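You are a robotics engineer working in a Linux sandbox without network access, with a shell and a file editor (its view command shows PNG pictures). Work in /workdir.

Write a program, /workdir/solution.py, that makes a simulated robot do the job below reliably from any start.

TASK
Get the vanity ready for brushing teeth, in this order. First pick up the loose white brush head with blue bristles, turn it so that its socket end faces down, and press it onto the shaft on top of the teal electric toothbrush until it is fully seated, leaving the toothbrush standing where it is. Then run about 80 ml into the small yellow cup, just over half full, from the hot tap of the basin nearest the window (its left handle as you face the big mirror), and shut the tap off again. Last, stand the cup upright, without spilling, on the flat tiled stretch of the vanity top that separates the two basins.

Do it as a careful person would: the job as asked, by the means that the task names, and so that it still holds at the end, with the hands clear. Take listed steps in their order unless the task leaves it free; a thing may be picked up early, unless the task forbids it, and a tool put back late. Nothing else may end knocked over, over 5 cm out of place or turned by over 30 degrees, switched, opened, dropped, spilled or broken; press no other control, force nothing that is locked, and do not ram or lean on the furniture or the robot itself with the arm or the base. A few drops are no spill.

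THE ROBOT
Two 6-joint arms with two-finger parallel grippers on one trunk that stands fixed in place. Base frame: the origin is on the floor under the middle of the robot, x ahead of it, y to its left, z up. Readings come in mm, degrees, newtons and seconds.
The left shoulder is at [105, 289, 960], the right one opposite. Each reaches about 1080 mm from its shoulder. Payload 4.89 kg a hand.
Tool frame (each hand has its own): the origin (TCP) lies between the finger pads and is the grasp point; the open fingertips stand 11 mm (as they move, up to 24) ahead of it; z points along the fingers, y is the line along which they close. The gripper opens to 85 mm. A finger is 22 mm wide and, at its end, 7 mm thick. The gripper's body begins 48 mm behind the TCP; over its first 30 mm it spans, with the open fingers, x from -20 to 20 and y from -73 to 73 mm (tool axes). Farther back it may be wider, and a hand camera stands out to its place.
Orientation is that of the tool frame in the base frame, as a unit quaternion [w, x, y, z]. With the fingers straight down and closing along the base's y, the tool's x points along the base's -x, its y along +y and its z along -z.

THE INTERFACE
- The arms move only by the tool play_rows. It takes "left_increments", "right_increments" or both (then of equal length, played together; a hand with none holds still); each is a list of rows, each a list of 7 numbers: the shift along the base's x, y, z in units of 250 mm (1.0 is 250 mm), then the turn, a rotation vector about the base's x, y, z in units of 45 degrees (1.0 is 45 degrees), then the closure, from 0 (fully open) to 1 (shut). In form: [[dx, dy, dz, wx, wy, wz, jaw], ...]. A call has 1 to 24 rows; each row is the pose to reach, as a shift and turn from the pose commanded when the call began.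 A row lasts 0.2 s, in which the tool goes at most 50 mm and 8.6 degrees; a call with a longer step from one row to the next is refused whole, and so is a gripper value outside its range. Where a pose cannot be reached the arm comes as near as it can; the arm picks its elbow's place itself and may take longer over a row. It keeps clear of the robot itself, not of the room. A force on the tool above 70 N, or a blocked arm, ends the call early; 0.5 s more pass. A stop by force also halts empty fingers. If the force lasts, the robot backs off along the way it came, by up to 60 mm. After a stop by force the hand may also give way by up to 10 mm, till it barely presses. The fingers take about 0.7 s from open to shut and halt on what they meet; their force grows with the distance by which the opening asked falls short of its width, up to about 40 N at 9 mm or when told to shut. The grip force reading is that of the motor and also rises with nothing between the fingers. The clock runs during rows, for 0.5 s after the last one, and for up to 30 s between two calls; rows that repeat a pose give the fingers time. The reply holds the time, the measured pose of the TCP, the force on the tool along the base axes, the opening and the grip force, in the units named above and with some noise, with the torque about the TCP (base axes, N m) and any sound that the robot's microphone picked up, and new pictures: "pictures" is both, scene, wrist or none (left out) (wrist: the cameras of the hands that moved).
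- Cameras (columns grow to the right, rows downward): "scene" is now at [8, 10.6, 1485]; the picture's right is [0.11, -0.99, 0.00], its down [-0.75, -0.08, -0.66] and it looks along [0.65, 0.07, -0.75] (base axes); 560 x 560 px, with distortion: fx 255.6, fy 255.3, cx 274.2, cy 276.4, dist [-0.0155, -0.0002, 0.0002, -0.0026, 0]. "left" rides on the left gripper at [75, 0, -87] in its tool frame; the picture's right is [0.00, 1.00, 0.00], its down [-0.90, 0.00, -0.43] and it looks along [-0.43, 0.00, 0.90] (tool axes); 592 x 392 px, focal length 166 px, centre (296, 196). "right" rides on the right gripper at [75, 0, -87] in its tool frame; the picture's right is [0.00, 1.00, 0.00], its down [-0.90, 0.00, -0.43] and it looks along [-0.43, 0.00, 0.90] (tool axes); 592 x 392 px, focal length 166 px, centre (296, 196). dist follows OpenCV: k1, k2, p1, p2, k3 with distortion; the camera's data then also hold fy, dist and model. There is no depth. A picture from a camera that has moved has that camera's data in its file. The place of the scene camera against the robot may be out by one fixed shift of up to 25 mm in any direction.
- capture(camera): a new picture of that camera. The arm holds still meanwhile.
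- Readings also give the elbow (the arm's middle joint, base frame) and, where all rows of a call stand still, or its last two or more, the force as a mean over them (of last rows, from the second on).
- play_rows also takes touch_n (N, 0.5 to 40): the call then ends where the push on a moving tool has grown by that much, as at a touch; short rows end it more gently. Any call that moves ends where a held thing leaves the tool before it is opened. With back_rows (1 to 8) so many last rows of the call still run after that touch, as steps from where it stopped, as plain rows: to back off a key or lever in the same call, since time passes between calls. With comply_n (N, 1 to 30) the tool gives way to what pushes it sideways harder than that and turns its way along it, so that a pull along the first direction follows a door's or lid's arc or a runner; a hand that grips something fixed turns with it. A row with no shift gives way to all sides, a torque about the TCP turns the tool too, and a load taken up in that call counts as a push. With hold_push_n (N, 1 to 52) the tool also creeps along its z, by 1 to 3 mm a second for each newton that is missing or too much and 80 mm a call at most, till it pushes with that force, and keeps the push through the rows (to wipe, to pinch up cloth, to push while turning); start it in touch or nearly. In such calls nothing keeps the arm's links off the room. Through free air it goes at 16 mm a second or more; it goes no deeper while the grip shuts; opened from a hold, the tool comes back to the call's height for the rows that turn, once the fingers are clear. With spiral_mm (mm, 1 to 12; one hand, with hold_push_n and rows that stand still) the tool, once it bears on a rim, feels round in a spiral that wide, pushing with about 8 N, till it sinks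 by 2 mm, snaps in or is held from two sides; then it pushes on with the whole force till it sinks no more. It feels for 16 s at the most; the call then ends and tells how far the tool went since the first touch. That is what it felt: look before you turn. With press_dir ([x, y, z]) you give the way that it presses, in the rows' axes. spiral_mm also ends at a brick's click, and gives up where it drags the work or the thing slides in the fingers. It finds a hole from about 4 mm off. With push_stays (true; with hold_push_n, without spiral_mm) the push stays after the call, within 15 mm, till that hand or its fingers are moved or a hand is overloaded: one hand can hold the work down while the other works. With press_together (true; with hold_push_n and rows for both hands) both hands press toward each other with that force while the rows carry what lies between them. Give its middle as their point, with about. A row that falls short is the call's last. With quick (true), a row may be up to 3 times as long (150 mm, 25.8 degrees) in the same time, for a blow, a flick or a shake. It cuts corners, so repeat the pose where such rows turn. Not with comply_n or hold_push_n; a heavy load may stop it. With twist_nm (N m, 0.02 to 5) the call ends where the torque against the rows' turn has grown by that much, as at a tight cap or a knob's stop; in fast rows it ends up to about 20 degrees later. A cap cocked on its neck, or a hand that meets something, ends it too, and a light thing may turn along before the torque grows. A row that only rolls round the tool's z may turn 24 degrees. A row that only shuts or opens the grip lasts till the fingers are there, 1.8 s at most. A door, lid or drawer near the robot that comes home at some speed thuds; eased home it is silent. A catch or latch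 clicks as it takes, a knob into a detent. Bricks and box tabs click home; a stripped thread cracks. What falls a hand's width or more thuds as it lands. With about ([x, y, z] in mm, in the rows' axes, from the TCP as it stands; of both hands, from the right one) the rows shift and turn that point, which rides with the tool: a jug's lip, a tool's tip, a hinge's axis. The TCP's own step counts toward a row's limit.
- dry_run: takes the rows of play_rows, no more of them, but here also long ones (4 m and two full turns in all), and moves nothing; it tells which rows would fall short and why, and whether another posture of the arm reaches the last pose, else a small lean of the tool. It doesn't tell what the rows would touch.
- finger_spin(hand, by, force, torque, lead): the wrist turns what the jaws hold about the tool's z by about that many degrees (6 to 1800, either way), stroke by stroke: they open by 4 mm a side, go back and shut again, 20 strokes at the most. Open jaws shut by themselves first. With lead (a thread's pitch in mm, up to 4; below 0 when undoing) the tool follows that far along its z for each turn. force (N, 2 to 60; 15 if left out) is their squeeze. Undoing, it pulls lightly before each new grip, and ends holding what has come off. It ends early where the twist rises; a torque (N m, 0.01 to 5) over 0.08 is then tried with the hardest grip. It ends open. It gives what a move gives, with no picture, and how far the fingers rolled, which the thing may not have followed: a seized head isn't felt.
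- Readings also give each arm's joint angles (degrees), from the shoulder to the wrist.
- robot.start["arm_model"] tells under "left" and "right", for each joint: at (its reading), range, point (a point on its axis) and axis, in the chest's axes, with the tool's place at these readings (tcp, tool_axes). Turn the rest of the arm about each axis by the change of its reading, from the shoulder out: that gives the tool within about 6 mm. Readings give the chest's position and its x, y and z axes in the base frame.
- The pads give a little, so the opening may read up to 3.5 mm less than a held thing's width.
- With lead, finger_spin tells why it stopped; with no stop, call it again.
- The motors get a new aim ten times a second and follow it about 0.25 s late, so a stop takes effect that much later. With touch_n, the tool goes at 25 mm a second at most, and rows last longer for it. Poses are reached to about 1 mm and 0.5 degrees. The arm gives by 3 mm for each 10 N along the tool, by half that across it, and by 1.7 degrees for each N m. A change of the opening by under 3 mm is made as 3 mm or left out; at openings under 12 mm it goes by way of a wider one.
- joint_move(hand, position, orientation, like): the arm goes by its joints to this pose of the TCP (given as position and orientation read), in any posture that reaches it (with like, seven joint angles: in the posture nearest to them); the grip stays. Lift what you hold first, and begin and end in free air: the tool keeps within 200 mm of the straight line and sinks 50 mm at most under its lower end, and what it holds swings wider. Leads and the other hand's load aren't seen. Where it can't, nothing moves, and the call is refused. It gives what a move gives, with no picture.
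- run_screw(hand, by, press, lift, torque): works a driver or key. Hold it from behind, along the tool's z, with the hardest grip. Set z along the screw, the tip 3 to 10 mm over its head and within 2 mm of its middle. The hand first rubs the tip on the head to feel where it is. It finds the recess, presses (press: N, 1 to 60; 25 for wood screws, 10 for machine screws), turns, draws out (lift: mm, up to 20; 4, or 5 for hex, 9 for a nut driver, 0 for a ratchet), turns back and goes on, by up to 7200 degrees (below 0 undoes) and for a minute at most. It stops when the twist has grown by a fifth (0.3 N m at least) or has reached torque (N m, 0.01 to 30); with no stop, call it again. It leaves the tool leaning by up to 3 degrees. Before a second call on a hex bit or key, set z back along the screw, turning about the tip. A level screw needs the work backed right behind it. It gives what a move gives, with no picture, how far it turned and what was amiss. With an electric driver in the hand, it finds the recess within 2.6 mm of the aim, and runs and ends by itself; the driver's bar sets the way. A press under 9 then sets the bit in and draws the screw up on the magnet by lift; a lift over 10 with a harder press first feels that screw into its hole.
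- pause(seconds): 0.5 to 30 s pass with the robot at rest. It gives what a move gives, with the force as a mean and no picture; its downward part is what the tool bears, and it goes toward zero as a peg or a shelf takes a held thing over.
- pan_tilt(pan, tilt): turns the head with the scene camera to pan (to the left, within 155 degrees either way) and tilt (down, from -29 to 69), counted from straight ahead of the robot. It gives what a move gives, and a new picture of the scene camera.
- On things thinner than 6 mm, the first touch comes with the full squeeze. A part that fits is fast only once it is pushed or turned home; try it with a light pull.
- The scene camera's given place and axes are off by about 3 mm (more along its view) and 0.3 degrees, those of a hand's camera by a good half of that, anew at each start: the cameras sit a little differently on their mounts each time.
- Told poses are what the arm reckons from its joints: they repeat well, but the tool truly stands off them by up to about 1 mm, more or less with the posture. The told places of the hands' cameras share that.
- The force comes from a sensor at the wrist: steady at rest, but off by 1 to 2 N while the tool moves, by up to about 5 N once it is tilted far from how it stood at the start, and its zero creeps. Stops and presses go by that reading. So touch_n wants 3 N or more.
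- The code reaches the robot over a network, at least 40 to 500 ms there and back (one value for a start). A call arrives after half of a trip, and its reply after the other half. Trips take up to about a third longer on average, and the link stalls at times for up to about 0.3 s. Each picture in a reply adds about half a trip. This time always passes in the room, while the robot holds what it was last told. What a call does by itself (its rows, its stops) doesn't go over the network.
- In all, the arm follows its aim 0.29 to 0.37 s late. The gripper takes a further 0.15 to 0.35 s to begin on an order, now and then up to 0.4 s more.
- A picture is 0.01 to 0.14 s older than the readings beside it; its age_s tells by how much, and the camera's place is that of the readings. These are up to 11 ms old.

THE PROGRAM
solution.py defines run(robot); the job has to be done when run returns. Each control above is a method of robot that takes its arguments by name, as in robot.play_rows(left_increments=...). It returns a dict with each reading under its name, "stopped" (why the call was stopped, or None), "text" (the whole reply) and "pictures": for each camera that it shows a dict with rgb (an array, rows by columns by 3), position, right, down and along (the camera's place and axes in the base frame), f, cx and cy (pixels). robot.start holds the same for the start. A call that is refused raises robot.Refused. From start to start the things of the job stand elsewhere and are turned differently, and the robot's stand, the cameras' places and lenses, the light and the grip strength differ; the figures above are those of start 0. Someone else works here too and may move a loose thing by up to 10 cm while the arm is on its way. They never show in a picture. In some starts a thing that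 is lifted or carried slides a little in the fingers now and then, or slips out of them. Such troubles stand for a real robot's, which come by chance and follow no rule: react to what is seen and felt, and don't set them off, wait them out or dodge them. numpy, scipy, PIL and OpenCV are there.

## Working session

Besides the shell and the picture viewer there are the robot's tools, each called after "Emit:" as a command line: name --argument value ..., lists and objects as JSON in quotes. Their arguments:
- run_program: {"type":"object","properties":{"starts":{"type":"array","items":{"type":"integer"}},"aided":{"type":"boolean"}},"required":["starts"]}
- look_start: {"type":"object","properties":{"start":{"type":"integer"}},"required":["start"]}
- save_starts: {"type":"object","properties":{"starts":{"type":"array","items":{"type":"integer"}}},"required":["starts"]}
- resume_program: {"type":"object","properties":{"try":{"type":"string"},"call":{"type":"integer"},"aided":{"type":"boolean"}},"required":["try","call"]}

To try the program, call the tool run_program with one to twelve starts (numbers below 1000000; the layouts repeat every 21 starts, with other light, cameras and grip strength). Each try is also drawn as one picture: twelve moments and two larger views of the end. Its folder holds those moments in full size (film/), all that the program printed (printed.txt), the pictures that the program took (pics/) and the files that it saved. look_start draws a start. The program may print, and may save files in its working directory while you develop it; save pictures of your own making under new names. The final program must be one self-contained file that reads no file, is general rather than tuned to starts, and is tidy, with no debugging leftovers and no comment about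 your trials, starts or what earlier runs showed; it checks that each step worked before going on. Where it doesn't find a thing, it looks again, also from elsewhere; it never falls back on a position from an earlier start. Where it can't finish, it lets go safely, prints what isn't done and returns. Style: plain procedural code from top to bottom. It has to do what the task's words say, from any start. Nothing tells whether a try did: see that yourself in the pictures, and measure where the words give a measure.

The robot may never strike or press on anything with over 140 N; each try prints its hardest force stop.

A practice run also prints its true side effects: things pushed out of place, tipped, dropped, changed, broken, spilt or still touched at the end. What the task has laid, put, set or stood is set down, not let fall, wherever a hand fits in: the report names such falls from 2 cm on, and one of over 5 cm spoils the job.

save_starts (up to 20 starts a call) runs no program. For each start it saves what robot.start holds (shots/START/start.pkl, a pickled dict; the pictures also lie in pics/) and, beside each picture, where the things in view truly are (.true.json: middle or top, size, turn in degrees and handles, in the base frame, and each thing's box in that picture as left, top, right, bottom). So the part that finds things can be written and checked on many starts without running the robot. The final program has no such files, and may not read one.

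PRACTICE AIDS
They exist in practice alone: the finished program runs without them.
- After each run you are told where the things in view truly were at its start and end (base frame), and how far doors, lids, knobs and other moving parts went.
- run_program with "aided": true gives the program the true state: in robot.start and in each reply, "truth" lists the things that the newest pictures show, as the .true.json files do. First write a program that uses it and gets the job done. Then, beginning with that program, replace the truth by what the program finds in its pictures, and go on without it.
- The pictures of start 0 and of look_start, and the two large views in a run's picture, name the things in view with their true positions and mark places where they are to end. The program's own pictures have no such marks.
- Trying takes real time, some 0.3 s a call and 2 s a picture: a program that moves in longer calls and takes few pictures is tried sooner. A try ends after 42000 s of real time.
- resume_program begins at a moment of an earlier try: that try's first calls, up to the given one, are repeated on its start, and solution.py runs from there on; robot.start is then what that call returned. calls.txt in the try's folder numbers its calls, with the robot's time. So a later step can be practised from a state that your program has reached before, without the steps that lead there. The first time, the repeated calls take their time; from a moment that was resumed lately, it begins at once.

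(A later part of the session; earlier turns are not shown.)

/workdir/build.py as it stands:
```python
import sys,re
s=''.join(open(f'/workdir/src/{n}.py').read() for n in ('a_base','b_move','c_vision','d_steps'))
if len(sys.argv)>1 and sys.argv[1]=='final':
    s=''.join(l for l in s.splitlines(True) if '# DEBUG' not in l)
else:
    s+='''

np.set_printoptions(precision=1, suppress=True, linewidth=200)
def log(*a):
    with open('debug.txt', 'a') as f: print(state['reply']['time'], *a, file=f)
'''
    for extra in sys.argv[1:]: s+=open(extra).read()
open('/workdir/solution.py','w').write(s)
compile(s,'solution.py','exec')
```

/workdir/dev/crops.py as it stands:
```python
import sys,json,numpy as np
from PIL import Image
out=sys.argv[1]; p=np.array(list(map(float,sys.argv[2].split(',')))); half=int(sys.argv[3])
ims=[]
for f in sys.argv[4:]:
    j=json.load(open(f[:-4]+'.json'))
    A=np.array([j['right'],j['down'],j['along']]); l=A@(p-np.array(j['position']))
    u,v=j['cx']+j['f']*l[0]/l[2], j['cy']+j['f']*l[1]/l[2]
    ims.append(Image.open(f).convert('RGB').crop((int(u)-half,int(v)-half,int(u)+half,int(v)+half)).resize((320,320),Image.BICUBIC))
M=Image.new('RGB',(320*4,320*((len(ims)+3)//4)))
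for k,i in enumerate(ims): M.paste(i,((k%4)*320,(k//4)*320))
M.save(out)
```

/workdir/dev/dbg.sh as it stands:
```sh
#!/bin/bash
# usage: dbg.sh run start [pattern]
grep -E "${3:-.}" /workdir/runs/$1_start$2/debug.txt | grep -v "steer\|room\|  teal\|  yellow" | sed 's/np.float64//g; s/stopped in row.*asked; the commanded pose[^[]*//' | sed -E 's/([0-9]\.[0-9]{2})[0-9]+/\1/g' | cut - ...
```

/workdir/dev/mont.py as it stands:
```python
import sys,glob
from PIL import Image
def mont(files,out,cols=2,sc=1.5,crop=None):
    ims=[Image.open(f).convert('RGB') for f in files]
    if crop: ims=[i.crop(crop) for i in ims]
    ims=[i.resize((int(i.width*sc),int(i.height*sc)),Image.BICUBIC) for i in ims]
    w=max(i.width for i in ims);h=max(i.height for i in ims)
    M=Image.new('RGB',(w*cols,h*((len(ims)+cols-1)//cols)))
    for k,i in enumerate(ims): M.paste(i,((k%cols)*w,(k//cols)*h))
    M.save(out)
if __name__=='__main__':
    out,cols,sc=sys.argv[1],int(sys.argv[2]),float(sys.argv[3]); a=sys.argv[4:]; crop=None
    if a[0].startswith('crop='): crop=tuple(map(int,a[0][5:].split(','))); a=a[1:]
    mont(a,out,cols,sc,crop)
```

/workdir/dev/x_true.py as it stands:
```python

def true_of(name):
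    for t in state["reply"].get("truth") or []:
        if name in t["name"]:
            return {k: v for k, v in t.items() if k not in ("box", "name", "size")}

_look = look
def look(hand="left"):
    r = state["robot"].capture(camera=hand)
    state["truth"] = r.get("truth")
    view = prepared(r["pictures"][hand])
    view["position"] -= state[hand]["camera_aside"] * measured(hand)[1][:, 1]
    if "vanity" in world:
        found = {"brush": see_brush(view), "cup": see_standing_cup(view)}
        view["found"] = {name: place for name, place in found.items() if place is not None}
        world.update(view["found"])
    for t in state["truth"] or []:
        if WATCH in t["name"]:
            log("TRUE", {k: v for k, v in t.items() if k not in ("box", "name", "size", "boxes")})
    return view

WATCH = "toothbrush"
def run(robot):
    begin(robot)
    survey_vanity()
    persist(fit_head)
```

Emit:
run_program --starts '[300,301,302,303,304,305,306,307,308,309,310,311]'

```text
start 300: the program ran to its end; ended at 264 s after 148 calls; force stops 0; side effects: none; picture: runs/044_start300/film.png
truly, at the start (base frame, mm): electric toothbrush middle [539.0, 87.0, 996.0], turned 76.0 degrees; rinse cup middle [867.0, 164.0, 948.0], turned 39.0 degrees; vanity top top [720.0, -10.0, 913.0], turned 0.0 degrees; grey cleaning cloth middle [529.0, 387.0, 926.0], its own corners [[425.0, 303.0, 867.0], [670.0, 339.0, 933.0], [667.0, 418.0, 895.0], [413.0, 464.0, 874.0]], 36% lying open; orange cleaning cloth middle [627.0, -51.0, 945.0], its own corners [[594.0, -184.0, 916.0], [742.0, -61.0, 916.0], [684.0, 39.0, 916.0], [494.0, 0.0, 916.0]], 57% lying open; worn toothbrush head middle [615.0, 237.0, 920.0], turned 90.0 degrees
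truly, at the end (base frame, mm): electric toothbrush middle [539.0, 87.0, 996.0], turned 76.0 degrees; rinse cup middle [863.0, 184.0, 948.0], turned 40.0 degrees; vanity top top [720.0, -10.0, 913.0], turned 0.0 degrees; worn toothbrush head middle [538.0, 85.0, 1098.0], turned -38.0 degrees; orange cleaning cloth middle [627.0, -51.0, 945.0], its own corners [[594.0, -184.0, 916.0], [742.0, -61.0, 916.0], [684.0, 39.0, 916.0], [494.0, 0.0, 916.0]], 57% lying open; dish soap bottle lid middle [730.0, -262.0, 1107.0], turned to -0.0 degrees (shut 0.0, open 150.0); grey cleaning cloth middle [529.0, 387.0, 926.0], its own corners [[425.0, 303.0, 867.0], [670.0, 339.0, 933.0], [667.0, 418.0, 895.0], [413.0, 464.0, 874.0]], 36% lying open; dish soap bottle middle [731.0, -262.0, 1008.0], turned -62.0 degrees
truly, parts that move: dish soap bottle lid turns from 0 (shut) to 150 (open) degrees: -0 at the start, -0 to -0 on the way, -0 at the end; window side cold tap turns from 0 (shut) to 80 (open) degrees: 0 at the start, 0 to 0 on the way, 0 at the end; window side drain stopper slides from 0 (shut) to 8 (open) mm: 0 at the start, 0 to 0 on the way, 0 at the end; electric toothbrush start button slides from 0 (shut) to 2 (open) mm: -0 at the start, -0 to -0 on the way, -0 at the end; window side top vanity drawer slides from 0 (shut) to 350 (open) mm: 0 at the start, 0 to 0 on the way, 0 at the end; window side drain lift rod slides from 0 (shut) to 24 (open) mm: -0 at the start, -0 to -0 on the way, -0 at the end; window side hot tap turns from 0 (shut) to 80 (open) degrees: 0 at the start, 0 to 11 on the way, 0 at the end
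The cup holds about 82 ml.
Done.

start 301: the program ran to its end; ended at 256 s after 157 calls; force stops 0; side effects: none; picture: runs/044_start301/film.png
truly, at the start (base frame, mm): electric toothbrush middle [599.0, 82.0, 996.0], turned 15.0 degrees; rinse cup middle [736.0, 228.0, 948.0], turned 93.0 degrees; orange cleaning cloth middle [627.0, -101.0, 945.0], its own corners [[594.0, -234.0, 916.0], [742.0, -111.0, 916.0], [684.0, -11.0, 916.0], [494.0, -50.0, 916.0]], 57% lying open; worn toothbrush head middle [615.0, 187.0, 920.0], turned 90.0 degrees; grey cleaning cloth middle [529.0, 337.0, 926.0], its own corners [[425.0, 253.0, 867.0], [670.0, 289.0, 933.0], [667.0, 368.0, 895.0], [413.0, 414.0, 874.0]], 36% lying open
truly, at the end (base frame, mm): electric toothbrush middle [598.0, 82.0, 996.0], turned 15.0 degrees; rinse cup middle [862.0, 136.0, 948.0], turned 79.0 degrees; vanity top top [720.0, -60.0, 913.0], turned 0.0 degrees; worn toothbrush head middle [597.0, 80.0, 1098.0], turned -37.0 degrees; orange cleaning cloth middle [627.0, -101.0, 945.0], its own corners [[594.0, -234.0, 916.0], [742.0, -111.0, 916.0], [684.0, -11.0, 916.0], [494.0, -50.0, 916.0]], 57% lying open; grey cleaning cloth middle [529.0, 337.0, 926.0], its own corners [[425.0, 253.0, 867.0], [670.0, 289.0, 933.0], [667.0, 368.0, 895.0], [413.0, 414.0, 874.0]], 36% lying open
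truly, parts that move: dish soap bottle lid turns from 0 (shut) to 150 (open) degrees: -0 at the start, -0 to -0 on the way, -0 at the end; window side cold tap turns from 0 (shut) to 80 (open) degrees: 0 at the start, 0 to 0 on the way, 0 at the end; window side hot tap turns from 0 (shut) to 80 (open) degrees: 0 at the start, 0 to 8.7 on the way, 0 at the end; window side drain stopper slides from 0 (shut) to 8 (open) mm: 0 at the start, 0 to 0 on the way, 0 at the end; window side top vanity drawer slides from 0 (shut) to 350 (open) mm: 0 at the start, 0 to 0 on the way, 0 at the end; electric toothbrush start button slides from 0 (shut) to 2 (open) mm: -0 at the start, -0 to -0 on the way, -0 at the end; window side drain lift rod slides from 0 (shut) to 24 (open) mm: -0 at the start, -0 to -0 on the way, -0 at the end
Trouble: the cup is no longer where it was
The cup holds about 79 ml.
Done.

start 302: the program ran to its end; ended at 320 s after 169 calls; force stops 0; side effects: none; picture: runs/044_start302/film.png
truly, at the start (base frame, mm): electric toothbrush middle [488.0, 171.0, 996.0], turned -114.0 degrees; rinse cup middle [833.0, 136.0, 948.0], turned 84.0 degrees; vanity top top [720.0, -60.0, 913.0], turned 0.0 degrees; electric toothbrush start button middle [473.0, 177.0, 1013.0], slid to -0.0 (shut 0.0, open 2.0); grey cleaning cloth middle [529.0, 337.0, 926.0], its own corners [[425.0, 253.0, 867.0], [670.0, 289.0, 933.0], [667.0, 368.0, 895.0], [413.0, 414.0, 874.0]], 36% lying open; orange cleaning cloth middle [627.0, -101.0, 945.0], its own corners [[594.0, -234.0, 916.0], [742.0, -111.0, 916.0], [684.0, -11.0, 916.0], [494.0, -50.0, 916.0]], 57% lying open; worn toothbrush head middle [615.0, 187.0, 920.0], turned 90.0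 degrees
truly, at the end (base frame, mm): electric toothbrush middle [488.0, 171.0, 996.0], turned -113.0 degrees; rinse cup middle [863.0, 133.0, 948.0], turned 70.0 degrees; vanity top top [720.0, -60.0, 913.0], turned 0.0 degrees; worn toothbrush head middle [486.0, 169.0, 1098.0], turned -60.0 degrees; orange cleaning cloth middle [627.0, -101.0, 945.0], its own corners [[594.0, -234.0, 916.0], [742.0, -111.0, 916.0], [684.0, -11.0, 916.0], [494.0, -50.0, 916.0]], 57% lying open; grey cleaning cloth middle [529.0, 337.0, 926.0], its own corners [[425.0, 253.0, 867.0], [670.0, 289.0, 933.0], [667.0, 368.0, 895.0], [413.0, 414.0, 874.0]], 36% lying open; dish soap bottle lid middle [777.0, -344.0, 1107.0], turned to -0.0 degrees (shut 0.0, open 150.0)
truly, parts that move: electric toothbrush start button slides from 0 (shut) to 2 (open) mm: -0 at the start, -0 to -0 on the way, -0 at the end; dish soap bottle lid turns from 0 (shut) to 150 (open) degrees: -0 at the start, -0 to -0 on the way, -0 at the end; window side cold tap turns from 0 (shut) to 80 (open) degrees: 0 at the start, 0 to 0 on the way, 0 at the end; window side hot tap turns from 0 (shut) to 80 (open) degrees: 0 at the start, 0 to 9.2 on the way, 0 at the end; window side drain stopper slides from 0 (shut) to 8 (open) mm: 0 at the start, 0 to 0 on the way, 0 at the end; window side top vanity drawer slides from 0 (shut) to 350 (open) mm: 0 at the start, 0 to 0 on the way, 0 at the end; window side drain lift rod slides from 0 (shut) to 24 (open) mm: -0 at the start, -0 to -0 on the way, -0 at the end
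Trouble: the cup is no longer where it was
The cup holds about 82 ml.
Done.

start 303: the program ran to its end; ended at 392 s after 241 calls; force stops 0; side effects: none; picture: runs/044_start303/film.png
truly, at the start (base frame, mm): electric toothbrush middle [466.0, 81.0, 996.0], turned -48.0 degrees; rinse cup middle [761.0, 260.0, 948.0], turned -127.0 degrees; vanity top top [670.0, -10.0, 913.0], turned 0.0 degrees; orange cleaning cloth middle [577.0, -51.0, 945.0], its own corners [[544.0, -184.0, 916.0], [692.0, -61.0, 916.0], [634.0, 39.0, 916.0], [444.0, 0.0, 916.0]], 57% lying open; grey cleaning cloth middle [479.0, 387.0, 926.0], its own corners [[375.0, 303.0, 867.0], [620.0, 339.0, 933.0], [617.0, 418.0, 895.0], [363.0, 464.0, 874.0]], 36% lying open; worn toothbrush head middle [565.0, 237.0, 920.0], turned 90.0 degrees
truly, at the end (base frame, mm): electric toothbrush middle [466.0, 81.0, 996.0], turned -48.0 degrees; rinse cup middle [812.0, 184.0, 948.0], turned -144.0 degrees; vanity top top [670.0, -10.0, 913.0], turned 0.0 degrees; worn toothbrush head middle [468.0, 82.0, 1098.0], turned 115.0 degrees; orange cleaning cloth middle [577.0, -51.0, 945.0], its own corners [[544.0, -184.0, 916.0], [692.0, -61.0, 916.0], [634.0, 39.0, 916.0], [444.0, 0.0, 916.0]], 57% lying open; grey cleaning cloth middle [479.0, 387.0, 926.0], its own corners [[375.0, 303.0, 867.0], [620.0, 339.0, 933.0], [617.0, 418.0, 895.0], [363.0, 464.0, 874.0]], 36% lying open; dish soap bottle lid middle [751.0, -262.0, 1107.0], turned to -0.0 degrees (shut 0.0, open 150.0)
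truly, parts that move: dish soap bottle lid turns from 0 (shut) to 150 (open) degrees: -0 at the start, -0 to -0 on the way, -0 at the end; window side cold tap turns from 0 (shut) to 80 (open) degrees: 0 at the start, 0 to 0 on the way, 0 at the end; window side drain stopper slides from 0 (shut) to 8 (open) mm: 0 at the start, 0 to 0 on the way, 0 at the end; window side top vanity drawer slides from 0 (shut) to 350 (open) mm: 0 at the start, 0 to 0 on the way, 0 at the end; electric toothbrush start button slides from 0 (shut) to 2 (open) mm: -0 at the start, -0 to -0 on the way, -0 at the end; window side drain lift rod slides from 0 (shut) to 24 (open) mm: -0 at the start, -0 to -0 on the way, -0 at the end; window side hot tap turns from 0 (shut) to 80 (open) degrees: 0 at the start, 0 to 9.4 on the way, 0 at the end
Trouble: stopped in row 9 (left hand): the held thing left the tool; the commanded pose is now the measured one
Trouble: stopped in row 6 (left hand): the held thing left the tool; the commanded pose is now the measured one
Trouble: the cup is no longer where it was
The cup holds about 81 ml.
Done.

start 304: the program ran to its end; ended at 233 s after 137 calls; force stops 0; side effects: none; picture: runs/044_start304/film.png
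truly, at the start (base frame, mm): electric toothbrush middle [795.0, -83.0, 996.0], turned -115.0 degrees; rinse cup middle [725.0, 119.0, 948.0], turned 66.0 degrees; vanity top top [720.0, -60.0, 913.0], turned 0.0 degrees; orange cleaning cloth middle [627.0, -101.0, 945.0], its own corners [[594.0, -234.0, 916.0], [742.0, -111.0, 916.0], [684.0, -11.0, 916.0], [494.0, -50.0, 916.0]], 57% lying open; grey cleaning cloth middle [529.0, 337.0, 926.0], its own corners [[425.0, 253.0, 867.0], [670.0, 289.0, 933.0], [667.0, 368.0, 895.0], [413.0, 414.0, 874.0]], 36% lying open
truly, at the end (base frame, mm): electric toothbrush middle [795.0, -83.0, 996.0], turned -115.0 degrees; rinse cup middle [868.0, 136.0, 948.0], turned 48.0 degrees; vanity top top [720.0, -60.0, 913.0], turned 0.0 degrees; worn toothbrush head middle [793.0, -84.0, 1098.0], turned -57.0 degrees; electric toothbrush start button middle [781.0, -76.0, 1013.0], slid to -0.0 (shut 0.0, open 2.0); orange cleaning cloth middle [627.0, -101.0, 945.0], its own corners [[594.0, -234.0, 916.0], [742.0, -111.0, 916.0], [684.0, -11.0, 916.0], [494.0, -50.0, 916.0]], 57% lying open; grey cleaning cloth middle [529.0, 337.0, 926.0], its own corners [[425.0, 253.0, 867.0], [670.0, 289.0, 933.0], [667.0, 368.0, 895.0], [413.0, 414.0, 874.0]], 36% lying open
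truly, parts that move: window side cold tap turns from 0 (shut) to 80 (open) degrees: 0 at the start, 0 to 0 on the way, 0 at the end; window side hot tap turns from 0 (shut) to 80 (open) degrees: 0 at the start, 0 to 8.9 on the way, 0 at the end; electric toothbrush start button slides from 0 (shut) to 2 (open) mm: -0 at the start, -0 to -0 on the way, -0 at the end; window side drain stopper slides from 0 (shut) to 8 (open) mm: 0 at the start, 0 to 0 on the way, 0 at the end; window side top vanity drawer slides from 0 (shut) to 350 (open) mm: 0 at the start, 0 to 0 on the way, 0 at the end; dish soap bottle lid turns from 0 (shut) to 150 (open) degrees: -0 at the start, -0 to -0 on the way, -0 at the end; window side drain lift rod slides from 0 (shut) to 24 (open) mm: -0 at the start, -0 to -0 on the way, -0 at the end
The cup holds about 81 ml.
Done.

start 305: the program ran to its end; ended at 265 s after 141 calls; force stops 0; side effects: none; picture: runs/044_start305/film.png
truly, at the start (base frame, mm): electric toothbrush middle [511.0, 123.0, 996.0], turned -160.0 degrees; rinse cup middle [793.0, 149.0, 948.0], turned -76.0 degrees; vanity top top [670.0, -60.0, 913.0], turned 0.0 degrees; orange cleaning cloth middle [577.0, -101.0, 945.0], its own corners [[544.0, -234.0, 916.0], [692.0, -111.0, 916.0], [634.0, -11.0, 916.0], [444.0, -50.0, 916.0]], 57% lying open; grey cleaning cloth middle [479.0, 337.0, 926.0], its own corners [[375.0, 253.0, 867.0], [620.0, 289.0, 933.0], [617.0, 368.0, 895.0], [363.0, 414.0, 874.0]], 36% lying open; worn toothbrush head middle [565.0, 187.0, 920.0], turned 90.0 degrees
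truly, at the end (base frame, mm): electric toothbrush middle [511.0, 122.0, 996.0], turned -160.0 degrees; rinse cup middle [813.0, 140.0, 948.0], turned -79.0 degrees; vanity top top [670.0, -60.0, 913.0], turned 0.0 degrees; worn toothbrush head middle [510.0, 120.0, 1098.0], turned -39.0 degrees; orange cleaning cloth middle [577.0, -101.0, 945.0], its own corners [[544.0, -234.0, 916.0], [692.0, -111.0, 916.0], [634.0, -11.0, 916.0], [444.0, -50.0, 916.0]], 57% lying open; grey cleaning cloth middle [479.0, 337.0, 926.0], its own corners [[375.0, 253.0, 867.0], [620.0, 289.0, 933.0], [617.0, 368.0, 895.0], [363.0, 414.0, 874.0]], 36% lying open; dish soap bottle lid middle [762.0, -312.0, 1107.0], turned to -0.0 degrees (shut 0.0, open 150.0)
truly, parts that move: dish soap bottle lid turns from 0 (shut) to 150 (open) degrees: -0 at the start, -0 to -0 on the way, -0 at the end; window side cold tap turns from 0 (shut) to 80 (open) degrees: 0 at the start, 0 to 0 on the way, 0 at the end; window side hot tap turns from 0 (shut) to 80 (open) degrees: 0 at the start, 0 to 10.1 on the way, 0 at the end; electric toothbrush start button slides from 0 (shut) to 2 (open) mm: -0 at the start, -0 to -0 on the way, -0 at the end; window side drain stopper slides from 0 (shut) to 8 (open) mm: 0 at the start, 0 to 0 on the way, 0 at the end; window side top vanity drawer slides from 0 (shut) to 350 (open) mm: 0 at the start, 0 to 0 on the way, 0 at the end; window side drain lift rod slides from 0 (shut) to 24 (open) mm: -0 at the start, -0 to -0 on the way, -0 at the end
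The cup holds about 82 ml.
Done.

start 306: the program ran to its end; ended at 236 s after 152 calls; force stops 0; side effects: none; picture: runs/044_start306/film.png
truly, at the start (base frame, mm): electric toothbrush middle [550.0, 135.0, 996.0], turned -66.0 degrees; rinse cup middle [838.0, 160.0, 948.0], turned 115.0 degrees; vanity top top [720.0, 40.0, 913.0], turned 0.0 degrees; grey cleaning cloth middle [529.0, 437.0, 926.0], its own corners [[425.0, 353.0, 867.0], [670.0, 389.0, 933.0], [667.0, 468.0, 895.0], [413.0, 514.0, 874.0]], 36% lying open; orange cleaning cloth middle [627.0, -1.0, 945.0], its own corners [[594.0, -134.0, 916.0], [742.0, -11.0, 916.0], [684.0, 89.0, 916.0], [494.0, 50.0, 916.0]], 57% lying open; worn toothbrush head middle [615.0, 287.0, 920.0], turned 90.0 degrees
truly, at the end (base frame, mm): electric toothbrush middle [549.0, 135.0, 996.0], turned -65.0 degrees; rinse cup middle [866.0, 236.0, 948.0], turned 102.0 degrees; vanity top top [720.0, 40.0, 913.0], turned 0.0 degrees; worn toothbrush head middle [548.0, 132.0, 1098.0], turned -31.0 degrees; orange cleaning cloth middle [627.0, -1.0, 945.0], its own corners [[594.0, -134.0, 916.0], [742.0, -11.0, 916.0], [684.0, 89.0, 916.0], [494.0, 50.0, 916.0]], 57% lying open; grey cleaning cloth middle [529.0, 437.0, 926.0], its own corners [[425.0, 353.0, 867.0], [670.0, 389.0, 933.0], [667.0, 468.0, 895.0], [413.0, 514.0, 874.0]], 36% lying open
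truly, parts that move: window side cold tap turns from 0 (shut) to 80 (open) degrees: 0 at the start, 0 to 0 on the way, 0 at the end; window side drain stopper slides from 0 (shut) to 8 (open) mm: 0 at the start, 0 to 0 on the way, 0 at the end; electric toothbrush start button slides from 0 (shut) to 2 (open) mm: -0 at the start, -0 to -0 on the way, -0 at the end; window side top vanity drawer slides from 0 (shut) to 350 (open) mm: 0 at the start, 0 to 0 on the way, 0 at the end; dish soap bottle lid turns from 0 (shut) to 150 (open) degrees: -0 at the start, -0 to -0 on the way, -0 at the end; window side drain lift rod slides from 0 (shut) to 24 (open) mm: -0 at the start, -0 to -0 on the way, -0 at the end; window side hot tap turns from 0 (shut) to 80 (open) degrees: 0 at the start, 0 to 8 on the way, 0 at the end
The cup holds about 81 ml.
Done.

start 307: the program ran to its end; ended at 220 s after 140 calls; force stops 0; side effects: none; picture: runs/044_start307/film.png
truly, at the start (base frame, mm): electric toothbrush middle [569.0, 87.0, 996.0], turned -109.0 degrees; rinse cup middle [797.0, 99.0, 948.0], turned 0.0 degrees; grey cleaning cloth middle [479.0, 337.0, 926.0], its own corners [[375.0, 253.0, 867.0], [620.0, 289.0, 933.0], [617.0, 368.0, 895.0], [363.0, 414.0, 874.0]], 36% lying open; electric toothbrush start button middle [554.0, 92.0, 1013.0], slid to -0.0 (shut 0.0, open 2.0); worn toothbrush head middle [565.0, 187.0, 920.0], turned 90.0 degrees; orange cleaning cloth middle [577.0, -101.0, 945.0], its own corners [[544.0, -234.0, 916.0], [692.0, -111.0, 916.0], [634.0, -11.0, 916.0], [444.0, -50.0, 916.0]], 57% lying open
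truly, at the end (base frame, mm): electric toothbrush middle [569.0, 86.0, 996.0], turned -109.0 degrees; rinse cup middle [815.0, 135.0, 948.0], turned 0.0 degrees; vanity top top [670.0, -60.0, 913.0], turned 0.0 degrees; worn toothbrush head middle [568.0, 85.0, 1098.0], turned -39.0 degrees; orange cleaning cloth middle [577.0, -101.0, 945.0], its own corners [[544.0, -234.0, 916.0], [692.0, -111.0, 916.0], [634.0, -11.0, 916.0], [444.0, -50.0, 916.0]], 57% lying open; grey cleaning cloth middle [479.0, 337.0, 926.0], its own corners [[375.0, 253.0, 867.0], [620.0, 289.0, 933.0], [617.0, 368.0, 895.0], [363.0, 414.0, 874.0]], 36% lying open; dish soap bottle lid middle [755.0, -312.0, 1107.0], turned to -0.0 degrees (shut 0.0, open 150.0)
truly, parts that move: electric toothbrush start button slides from 0 (shut) to 2 (open) mm: -0 at the start, -0 to -0 on the way, -0 at the end; dish soap bottle lid turns from 0 (shut) to 150 (open) degrees: -0 at the start, -0 to -0 on the way, -0 at the end; window side cold tap turns from 0 (shut) to 80 (open) degrees: 0 at the start, 0 to 0 on the way, 0 at the end; window side hot tap turns from 0 (shut) to 80 (open) degrees: 0 at the start, 0 to 8.6 on the way, 0 at the end; window side drain stopper slides from 0 (shut) to 8 (open) mm: 0 at the start, 0 to 0 on the way, 0 at the end; window side top vanity drawer slides from 0 (shut) to 350 (open) mm: 0 at the start, 0 to 0 on the way, 0 at the end; window side drain lift rod slides from 0 (shut) to 24 (open) mm: -0 at the start, -0 to -0 on the way, -0 at the end
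The cup holds about 81 ml.
Done.

start 308: the program ran to its end; ended at 534 s after 365 calls; force stops 0; side effects: none; picture: runs/044_start308/film.png
truly, at the start (base frame, mm): electric toothbrush middle [700.0, 195.0, 996.0], turned -11.0 degrees; rinse cup middle [757.0, 83.0, 948.0], turned -162.0 degrees; vanity top top [670.0, -60.0, 913.0], turned 0.0 degrees; grey cleaning cloth middle [479.0, 337.0, 926.0], its own corners [[375.0, 253.0, 867.0], [620.0, 289.0, 933.0], [617.0, 368.0, 895.0], [363.0, 414.0, 874.0]], 36% lying open; orange cleaning cloth middle [577.0, -101.0, 945.0], its own corners [[544.0, -234.0, 916.0], [692.0, -111.0, 916.0], [634.0, -11.0, 916.0], [444.0, -50.0, 916.0]], 57% lying open; worn toothbrush head middle [565.0, 187.0, 920.0], turned 90.0 degrees
truly, at the end (base frame, mm): electric toothbrush middle [700.0, 195.0, 996.0], turned -11.0 degrees; rinse cup middle [639.0, 139.0, 948.0], turned 105.0 degrees; vanity top top [670.0, -60.0, 913.0], turned 0.0 degrees; worn toothbrush head middle [698.0, 193.0, 1098.0], turned -42.0 degrees; electric toothbrush start button middle [697.0, 179.0, 1013.0], slid to -0.0 (shut 0.0, open 2.0); orange cleaning cloth middle [577.0, -101.0, 945.0], its own corners [[544.0, -234.0, 916.0], [692.0, -111.0, 916.0], [634.0, -11.0, 916.0], [444.0, -50.0, 916.0]], 57% lying open; grey cleaning cloth middle [479.0, 337.0, 926.0], its own corners [[375.0, 253.0, 867.0], [620.0, 289.0, 933.0], [617.0, 368.0, 895.0], [363.0, 414.0, 874.0]], 36% lying open
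truly, parts that move: window side cold tap turns from 0 (shut) to 80 (open) degrees: 0 at the start, 0 to 0 on the way, 0 at the end; window side hot tap turns from 0 (shut) to 80 (open) degrees: 0 at the start, 0 to 9.1 on the way, 0 at the end; dish soap bottle lid turns from 0 (shut) to 150 (open) degrees: -0 at the start, -0 to -0 on the way, -0 at the end; electric toothbrush start button slides from 0 (shut) to 2 (open) mm: -0 at the start, -0 to -0 on the way, -0 at the end; window side drain stopper slides from 0 (shut) to 8 (open) mm: 0 at the start, 0 to 0 on the way, 0 at the end; window side top vanity drawer slides from 0 (shut) to 350 (open) mm: 0 at the start, 0 to 0 on the way, 0 at the end; window side drain lift rod slides from 0 (shut) to 24 (open) mm: -0 at the start, -0 to -0 on the way, -0 at the end
Trouble: stopped in row 5 (left hand): the held thing left the tool; the commanded pose is now the measured one
Trouble: the socket did not find the shaft
The cup holds about 82 ml.
Done.

start 309: the program ran to its end; ended at 211 s after 131 calls; force stops 0; side effects: none; picture: runs/044_start309/film.png
truly, at the start (base frame, mm): electric toothbrush middle [762.0, -50.0, 996.0], turned 96.0 degrees; rinse cup middle [826.0, 122.0, 948.0], turned -119.0 degrees; vanity top top [720.0, -60.0, 913.0], turned 0.0 degrees; grey cleaning cloth middle [529.0, 337.0, 926.0], its own corners [[425.0, 253.0, 867.0], [670.0, 289.0, 933.0], [667.0, 368.0, 895.0], [413.0, 414.0, 874.0]], 36% lying open; orange cleaning cloth middle [627.0, -101.0, 945.0], its own corners [[594.0, -234.0, 916.0], [742.0, -111.0, 916.0], [684.0, -11.0, 916.0], [494.0, -50.0, 916.0]], 57% lying open; worn toothbrush head middle [615.0, 187.0, 920.0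], turned 90.0 degrees
truly, at the end (base frame, mm): electric toothbrush middle [762.0, -50.0, 996.0], turned 96.0 degrees; rinse cup middle [865.0, 137.0, 948.0], turned -134.0 degrees; vanity top top [720.0, -60.0, 913.0], turned 0.0 degrees; worn toothbrush head middle [761.0, -52.0, 1098.0], turned -37.0 degrees; electric toothbrush start button middle [778.0, -49.0, 1013.0], slid to -0.0 (shut 0.0, open 2.0); orange cleaning cloth middle [627.0, -101.0, 945.0], its own corners [[594.0, -234.0, 916.0], [742.0, -111.0, 916.0], [684.0, -11.0, 916.0], [494.0, -50.0, 916.0]], 57% lying open; grey cleaning cloth middle [529.0, 337.0, 926.0], its own corners [[425.0, 253.0, 867.0], [670.0, 289.0, 933.0], [667.0, 368.0, 895.0], [413.0, 414.0, 874.0]], 36% lying open
truly, parts that move: window side cold tap turns from 0 (shut) to 80 (open) degrees: 0 at the start, 0 to 0 on the way, 0 at the end; window side hot tap turns from 0 (shut) to 80 (open) degrees: 0 at the start, 0 to 9.7 on the way, 0 at the end; dish soap bottle lid turns from 0 (shut) to 150 (open) degrees: -0 at the start, -0 to -0 on the way, -0 at the end; window side drain stopper slides from 0 (shut) to 8 (open) mm: 0 at the start, 0 to 0 on the way, 0 at the end; window side top vanity drawer slides from 0 (shut) to 350 (open) mm: 0 at the start, 0 to 0 on the way, 0 at the end; electric toothbrush start button slides from 0 (shut) to 2 (open) mm: -0 at the start, -0 to -0 on the way, -0 at the end; window side drain lift rod slides from 0 (shut) to 24 (open) mm: -0 at the start, -0 to -0 on the way, -0 at the end
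The cup holds about 76 ml.
Done.

start 310: the program ran to its end; ended at 264 s after 141 calls; force stops 0; side effects: none; picture: runs/044_start310/film.png
truly, at the start (base frame, mm): electric toothbrush middle [632.0, 23.0, 996.0], turned -68.0 degrees; rinse cup middle [830.0, 58.0, 948.0], turned 12.0 degrees; vanity top top [720.0, -60.0, 913.0], turned 0.0 degrees; grey cleaning cloth middle [529.0, 337.0, 926.0], its own corners [[425.0, 253.0, 867.0], [670.0, 289.0, 933.0], [667.0, 368.0, 895.0], [413.0, 414.0, 874.0]], 36% lying open; orange cleaning cloth middle [627.0, -101.0, 945.0], its own corners [[594.0, -234.0, 916.0], [742.0, -111.0, 916.0], [684.0, -11.0, 916.0], [494.0, -50.0, 916.0]], 57% lying open; worn toothbrush head middle [615.0, 187.0, 920.0], turned 90.0 degrees
truly, at the end (base frame, mm): electric toothbrush middle [632.0, 23.0, 996.0], turned -68.0 degrees; rinse cup middle [866.0, 134.0, 948.0], turned 12.0 degrees; vanity top top [720.0, -60.0, 913.0], turned 0.0 degrees; worn toothbrush head middle [631.0, 21.0, 1098.0], turned -36.0 degrees; orange cleaning cloth middle [627.0, -101.0, 945.0], its own corners [[594.0, -234.0, 916.0], [742.0, -111.0, 916.0], [684.0, -11.0, 916.0], [494.0, -50.0, 916.0]], 57% lying open; grey cleaning cloth middle [529.0, 337.0, 926.0], its own corners [[425.0, 253.0, 867.0], [670.0, 289.0, 933.0], [667.0, 368.0, 895.0], [413.0, 414.0, 874.0]], 36% lying open; dish soap bottle lid middle [810.0, -312.0, 1107.0], turned to -0.0 degrees (shut 0.0, open 150.0)
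truly, parts that move: dish soap bottle lid turns from 0 (shut) to 150 (open) degrees: -0 at the start, -0 to -0 on the way, -0 at the end; window side cold tap turns from 0 (shut) to 80 (open) degrees: 0 at the start, 0 to 0 on the way, 0 at the end; window side hot tap turns from 0 (shut) to 80 (open) degrees: 0 at the start, 0 to 9.2 on the way, 0 at the end; window side drain stopper slides from 0 (shut) to 8 (open) mm: 0 at the start, 0 to 0 on the way, 0 at the end; electric toothbrush start button slides from 0 (shut) to 2 (open) mm: -0 at the start, -0 to -0 on the way, -0 at the end; window side top vanity drawer slides from 0 (shut) to 350 (open) mm: 0 at the start, 0 to 0 on the way, 0 at the end; window side drain lift rod slides from 0 (shut) to 24 (open) mm: -0 at the start, -0 to -0 on the way, -0 at the end
The cup holds about 83 ml.
Done.

start 311: the program ran to its end; ended at 227 s after 144 calls; force stops 0; side effects: none; picture: runs/044_start311/film.png
truly, at the start (base frame, mm): electric toothbrush middle [779.0, -21.0, 996.0], turned 49.0 degrees; rinse cup middle [862.0, 227.0, 948.0], turned -32.0 degrees; vanity top top [720.0, -60.0, 913.0], turned 0.0 degrees; grey cleaning cloth middle [529.0, 337.0, 926.0], its own corners [[425.0, 253.0, 867.0], [670.0, 289.0, 933.0], [667.0, 368.0, 895.0], [413.0, 414.0, 874.0]], 36% lying open; worn toothbrush head middle [615.0, 187.0, 920.0], turned 90.0 degrees
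truly, at the end (base frame, mm): electric toothbrush middle [779.0, -21.0, 996.0], turned 49.0 degrees; rinse cup middle [867.0, 141.0, 948.0], turned -48.0 degrees; vanity top top [720.0, -60.0, 913.0], turned 0.0 degrees; worn toothbrush head middle [778.0, -23.0, 1098.0], turned -37.0 degrees; orange cleaning cloth middle [627.0, -101.0, 945.0], its own corners [[594.0, -234.0, 916.0], [742.0, -111.0, 916.0], [684.0, -11.0, 916.0], [494.0, -50.0, 916.0]], 57% lying open; grey cleaning cloth middle [529.0, 337.0, 926.0], its own corners [[425.0, 253.0, 867.0], [670.0, 289.0, 933.0], [667.0, 368.0, 895.0], [413.0, 414.0, 874.0]], 36% lying open
truly, parts that move: window side cold tap turns from 0 (shut) to 80 (open) degrees: 0 at the start, 0 to 0 on the way, 0 at the end; window side hot tap turns from 0 (shut) to 80 (open) degrees: 0 at the start, 0 to 10.9 on the way, 0 at the end; dish soap bottle lid turns from 0 (shut) to 150 (open) degrees: -0 at the start, -0 to -0 on the way, -0 at the end; window side drain stopper slides from 0 (shut) to 8 (open) mm: 0 at the start, 0 to 0 on the way, 0 at the end; window side top vanity drawer slides from 0 (shut) to 350 (open) mm: 0 at the start, 0 to 0 on the way, 0 at the end; window side drain lift rod slides from 0 (shut) to 24 (open) mm: -0 at the start, -0 to -0 on the way, -0 at the end
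The cup holds about 80 ml.
Done.
```

View /workdir/runs/044_start308/film.png

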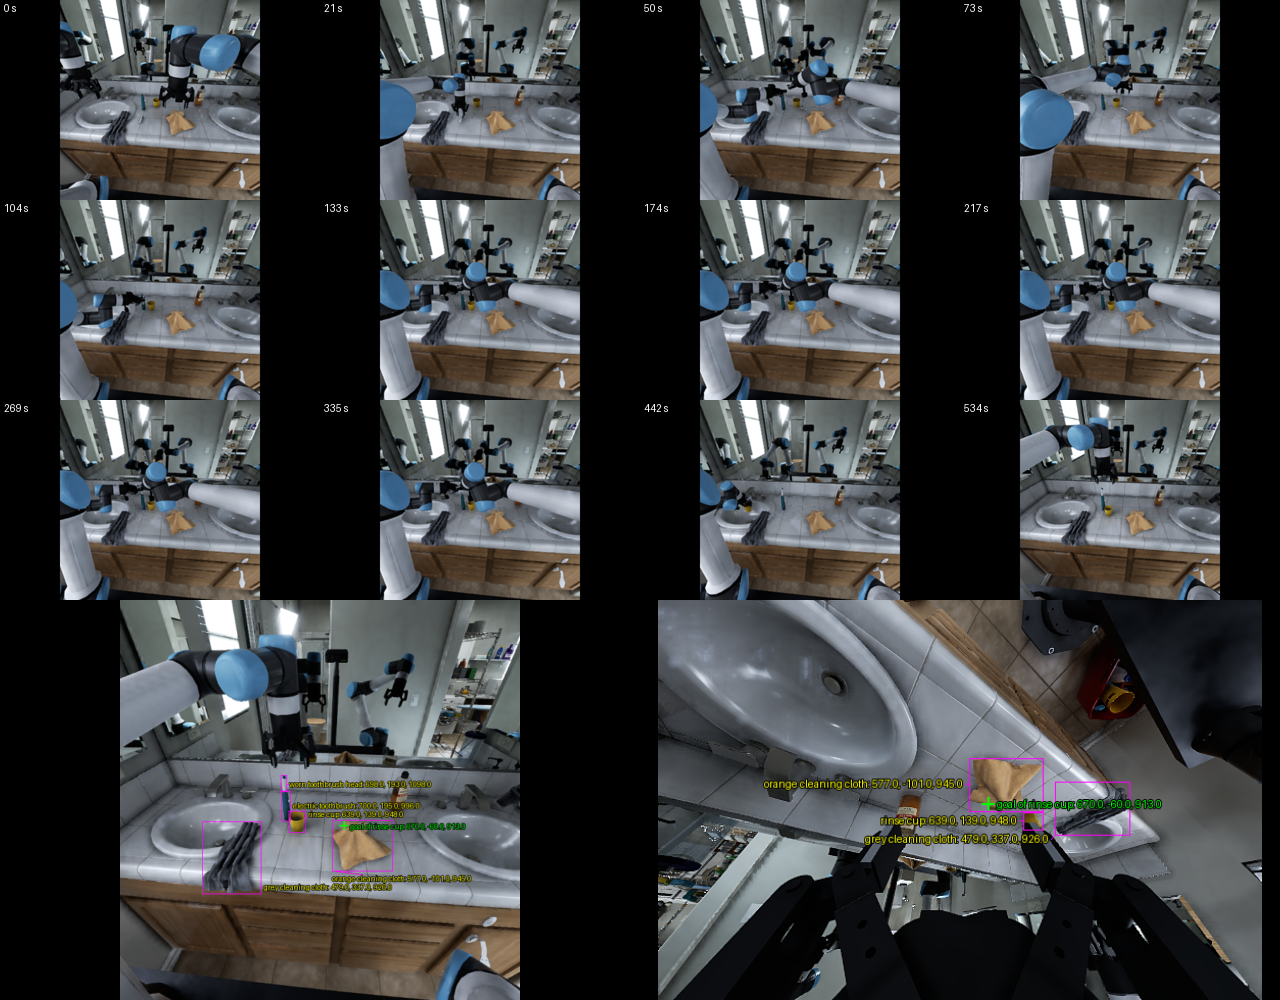

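```bash
cd /workdir && cmp solution.py runs/044_start308/solution.py && echo same; grep capture runs/044_start308/calls.txt | awk '{printf "%s:%s ", $1,$2}'; echo; ls runs/044_start308/pics/*.png | xargs -n1 basename | sed 's/.png//' | tr '\n' ' '
```

```text
same
4:5.8 6:10.7 8:12.6 9:12.8 12:15.9 15:19.0 17:20.9 26:39.9 28:44.7 30:46.8 32:48.1 39:61.4 41:64.2 43:66.0 45:68.0 47:70.5 49:73.3 51:75.2 53:78.1 56:84.2 58:86.1 68:109.6 70:110.9 72:112.9 74:114.2 77:118.1 225:306.4 227:308.5 229:310.6 231:311.9 234:315.8 277:370.2 280:378.2 282:381.2 284:384.3 286:388.1 288:393.8 298:412.8 302:421.3 304:423.0 310:436.8 320:451.6 323:457.5 326:463.0 329:467.5 335:482.1 337:484.6 347:503.9 350:507.6 352:509.3 357:516.9 363:530.5 
000_left 000_right 000_scene 005_left 007_left 010_left 011_right 015_left 018_left 021_left 033_right 036_right 038_right 040_right 050_left 052_left 054_left 057_left 059_left 062_left 064_left 066_left 070_left 072_left 085_right 088_right 090_right 092_right 096_left 261_right 263_right 265_right 267_right 270_left 316_right 320_left 322_left 324_left 326_left 329_left 339_left 344_left 346_left 352_left 363_left 366_left 369_left 373_left 379_left 381_left 392_left 395_left 397_left 402_left 409_left 
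```

```bash
cd /workdir && python dev/crops.py /tmp/c1.png 680,150,1040 45 runs/044_start308/pics/{090,092,265,267}_right.png && python dev/crops.py /tmp/c2.png 700,195,1075 70 runs/044_start308/pics/{096,270}_left.png runs/044_start30{0,4}/pics/04[0-9]_left.png 2>/dev/null; python dev/mont.py /tmp/c.png 1 1 /tmp/c1.png /tmp/c2.png; sed -n '78,95p;235,262p' runs/044_start308/calls.txt | tr '\n' ';'
```

```text
78 119.2 s play_rows;79 120.2 s play_rows;80 121.2 s play_rows;81 124.1 s play_rows;82 125.1 s play_rows;83 126.1 s play_rows;84 127.7 s play_rows;85 128.7 s play_rows;86 129.7 s play_rows;87 132.6 s play_rows;88 133.6 s play_rows;89 134.6 s play_rows;90 136.1 s play_rows;91 137.1 s play_rows;92 138.1 s play_rows;93 141.0 s play_rows;94 142.0 s play_rows;95 143.0 s play_rows;235 317.0 s play_rows;236 317.9 s play_rows;237 318.9 s play_rows;238 319.9 s play_rows;239 323.0 s play_rows;240 324.0 s play_rows;241 324.9 s play_rows;242 326.5 s play_rows;243 327.5 s play_rows;244 328.5 s play_rows;245 329.5 s play_rows;246 330.4 s play_rows;247 331.4 s play_rows;248 332.4 s play_rows;249 333.4 s play_rows;250 334.3 s play_rows;251 335.3 s play_rows;252 336.3 s play_rows;253 339.2 s play_rows;254 340.2 s play_rows;255 341.2 s play_rows;256 342.8 s play_rows;257 343.8 s play_rows;258 346.8 s play_rows;259 347.8 s play_rows;260 348.8 s play_rows;261 350.4 s play_rows;262 351.4 s play_rows;
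```

View /tmp/c.png

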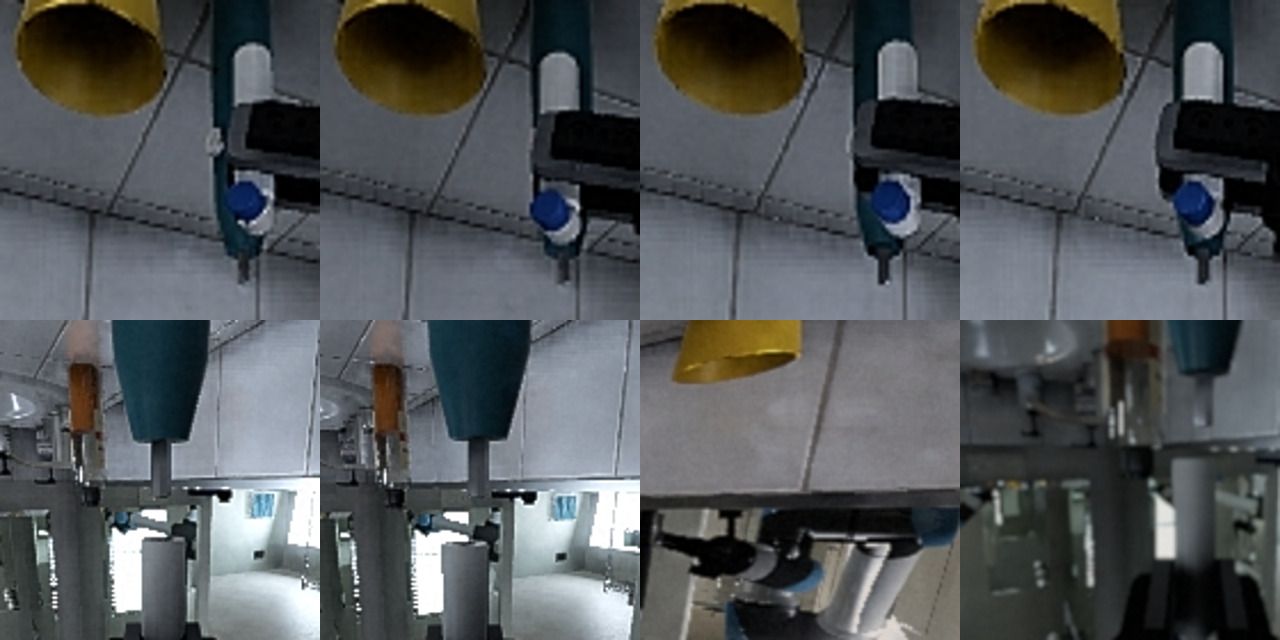

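```bash
cd /workdir && python build.py dev/x_true.py
```

```text
(no output)
```

Emit:
resume_program --try "044_start308" --call 1 --aided true

```text
start 308: the program ran to its end; ended at 319 s after 208 calls; force stops 0; side effects: none; picture: runs/045_start308/film.png
truly, at the start (base frame, mm): electric toothbrush middle [700.0, 195.0, 996.0], turned -11.0 degrees; rinse cup middle [757.0, 83.0, 948.0], turned -162.0 degrees; vanity top top [670.0, -60.0, 913.0], turned 0.0 degrees; grey cleaning cloth middle [479.0, 337.0, 926.0], its own corners [[375.0, 253.0, 867.0], [620.0, 289.0, 933.0], [617.0, 368.0, 895.0], [363.0, 414.0, 874.0]], 36% lying open; orange cleaning cloth middle [577.0, -101.0, 945.0], its own corners [[544.0, -234.0, 916.0], [692.0, -111.0, 916.0], [634.0, -11.0, 916.0], [444.0, -50.0, 916.0]], 57% lying open; worn toothbrush head middle [565.0, 187.0, 920.0], turned 90.0 degrees
truly, at the end (base frame, mm): electric toothbrush middle [700.0, 195.0, 996.0], turned -11.0 degrees; rinse cup middle [709.0, 123.0, 948.0], turned -157.0 degrees; vanity top top [670.0, -60.0, 913.0], turned 0.0 degrees; worn toothbrush head middle [698.0, 193.0, 1098.0], turned -39.0 degrees; electric toothbrush start button middle [697.0, 179.0, 1013.0], slid to -0.0 (shut 0.0, open 2.0); grey cleaning cloth middle [479.0, 337.0, 926.0], its own corners [[375.0, 253.0, 867.0], [620.0, 289.0, 933.0], [617.0, 368.0, 895.0], [363.0, 414.0, 874.0]], 36% lying open; window side cold tap middle [838.0, 424.0, 959.0], turned to 0.0 degrees (shut 0.0, open 80.0); orange cleaning cloth middle [577.0, -101.0, 945.0], its own corners [[544.0, -234.0, 916.0], [692.0, -111.0, 916.0], [634.0, -11.0, 916.0], [444.0, -50.0, 916.0]], 57% lying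 open; window side drain stopper middle [635.0, 515.0, 801.0], slid to 0.0 (shut 0.0, open 8.0)
truly, parts that move: window side cold tap turns from 0 (shut) to 80 (open) degrees: 0 at the start, 0 to 0 on the way, 0 at the end; window side hot tap turns from 0 (shut) to 80 (open) degrees: 0 at the start, 0 to 0 on the way, 0 at the end; electric toothbrush start button slides from 0 (shut) to 2 (open) mm: -0 at the start, -0 to -0 on the way, -0 at the end; window side drain stopper slides from 0 (shut) to 8 (open) mm: 0 at the start, 0 to 0 on the way, 0 at the end; window side top vanity drawer slides from 0 (shut) to 350 (open) mm: 0 at the start, 0 to 0 on the way, 0 at the end; dish soap bottle lid turns from 0 (shut) to 150 (open) degrees: -0 at the start, -0 to -0 on the way, -0 at the end; window side drain lift rod slides from 0 (shut) to 24 (open) mm: -0 at the start, -0 to -0 on the way, -0 at the end; window side safety outlet test button slides from 0 (shut) to 2 (open) mm: -0 at the start, -0 to -0 on the way, -0 at the end
Trouble: stopped in row 5 (left hand): the held thing left the tool; the commanded pose is now the measured one
Trouble: the head did not show its bristles
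```

```bash
cd /workdir && python build.py final && R=$(ls runs | tail -1 | cut -c1-3) && bash dev/dbg.sh $R 308 'fingers|grip|sight|holder|poke|sank|edges|snap' | cut -c1-130 | head -40
```

```text
12.6 fingers [(0.97), (0.53), (0.91)]
31.1    grip head 14.1 36.9
44.3    brush edges [0.3 0.1] 2.17 0
46.4    head edges [13 18] [(-1.48), (-0.87)]
46.4    sight 0.28 ((-1.00), (-0.81), (-5.13))
47.6    head edges [18 18] [(0.06), (0.61)]
47.6    sight 0.28 ((0.34), (-0.05), (0.13))
132.2    grip head 14.1 37.0
192.1    grip head 14.1 37.1
237.6    grip head 14.1 37.2
248.5    brush edges [0.5 0.3] 2.72 0
250.6    head edges [14 18] [(-1.47), (-1.15)]
250.6    sight 0.47 ((-1.21), (-0.41), (-6.69))
251.9    head edges [18 18] [(-0.31), (0.26)]
251.9    sight 0.47 ((0.32), (-1.28), (0.06))
255.8    brush edges [-1.4 -1.9] 0.07 0
255.8    holder -1.66 [698.3 192.  913. ] [46.9 -0.  32.5] 75.0
268.9    poke [0. 0. 0.] [-0.4 -0.9 -4.9] -0.9 [2.3, -1.8, 0.4]
270.9    sank -0.02
285.2    poke [ 0.9 -0.9  0. ] [ 0.7 -0.9 -5. ] -0.7 [2.5, -1.8, -0.1]
288.2    sank 0.00
303.4    poke [-0.9  0.9  0. ] [ -0.3   0.7 -10.5] -0.9 [2.3, -1.8, -0.9]
308.3    sank 6.36
309.3    push 1111.9 [2.3, -1.5, 8.6] ['heard: snap']
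```

```bash
cd /workdir && cmp solution.py runs/044_start300/solution.py && echo "solution.py is the tested final build"
```

```text
solution.py is the tested final build
```

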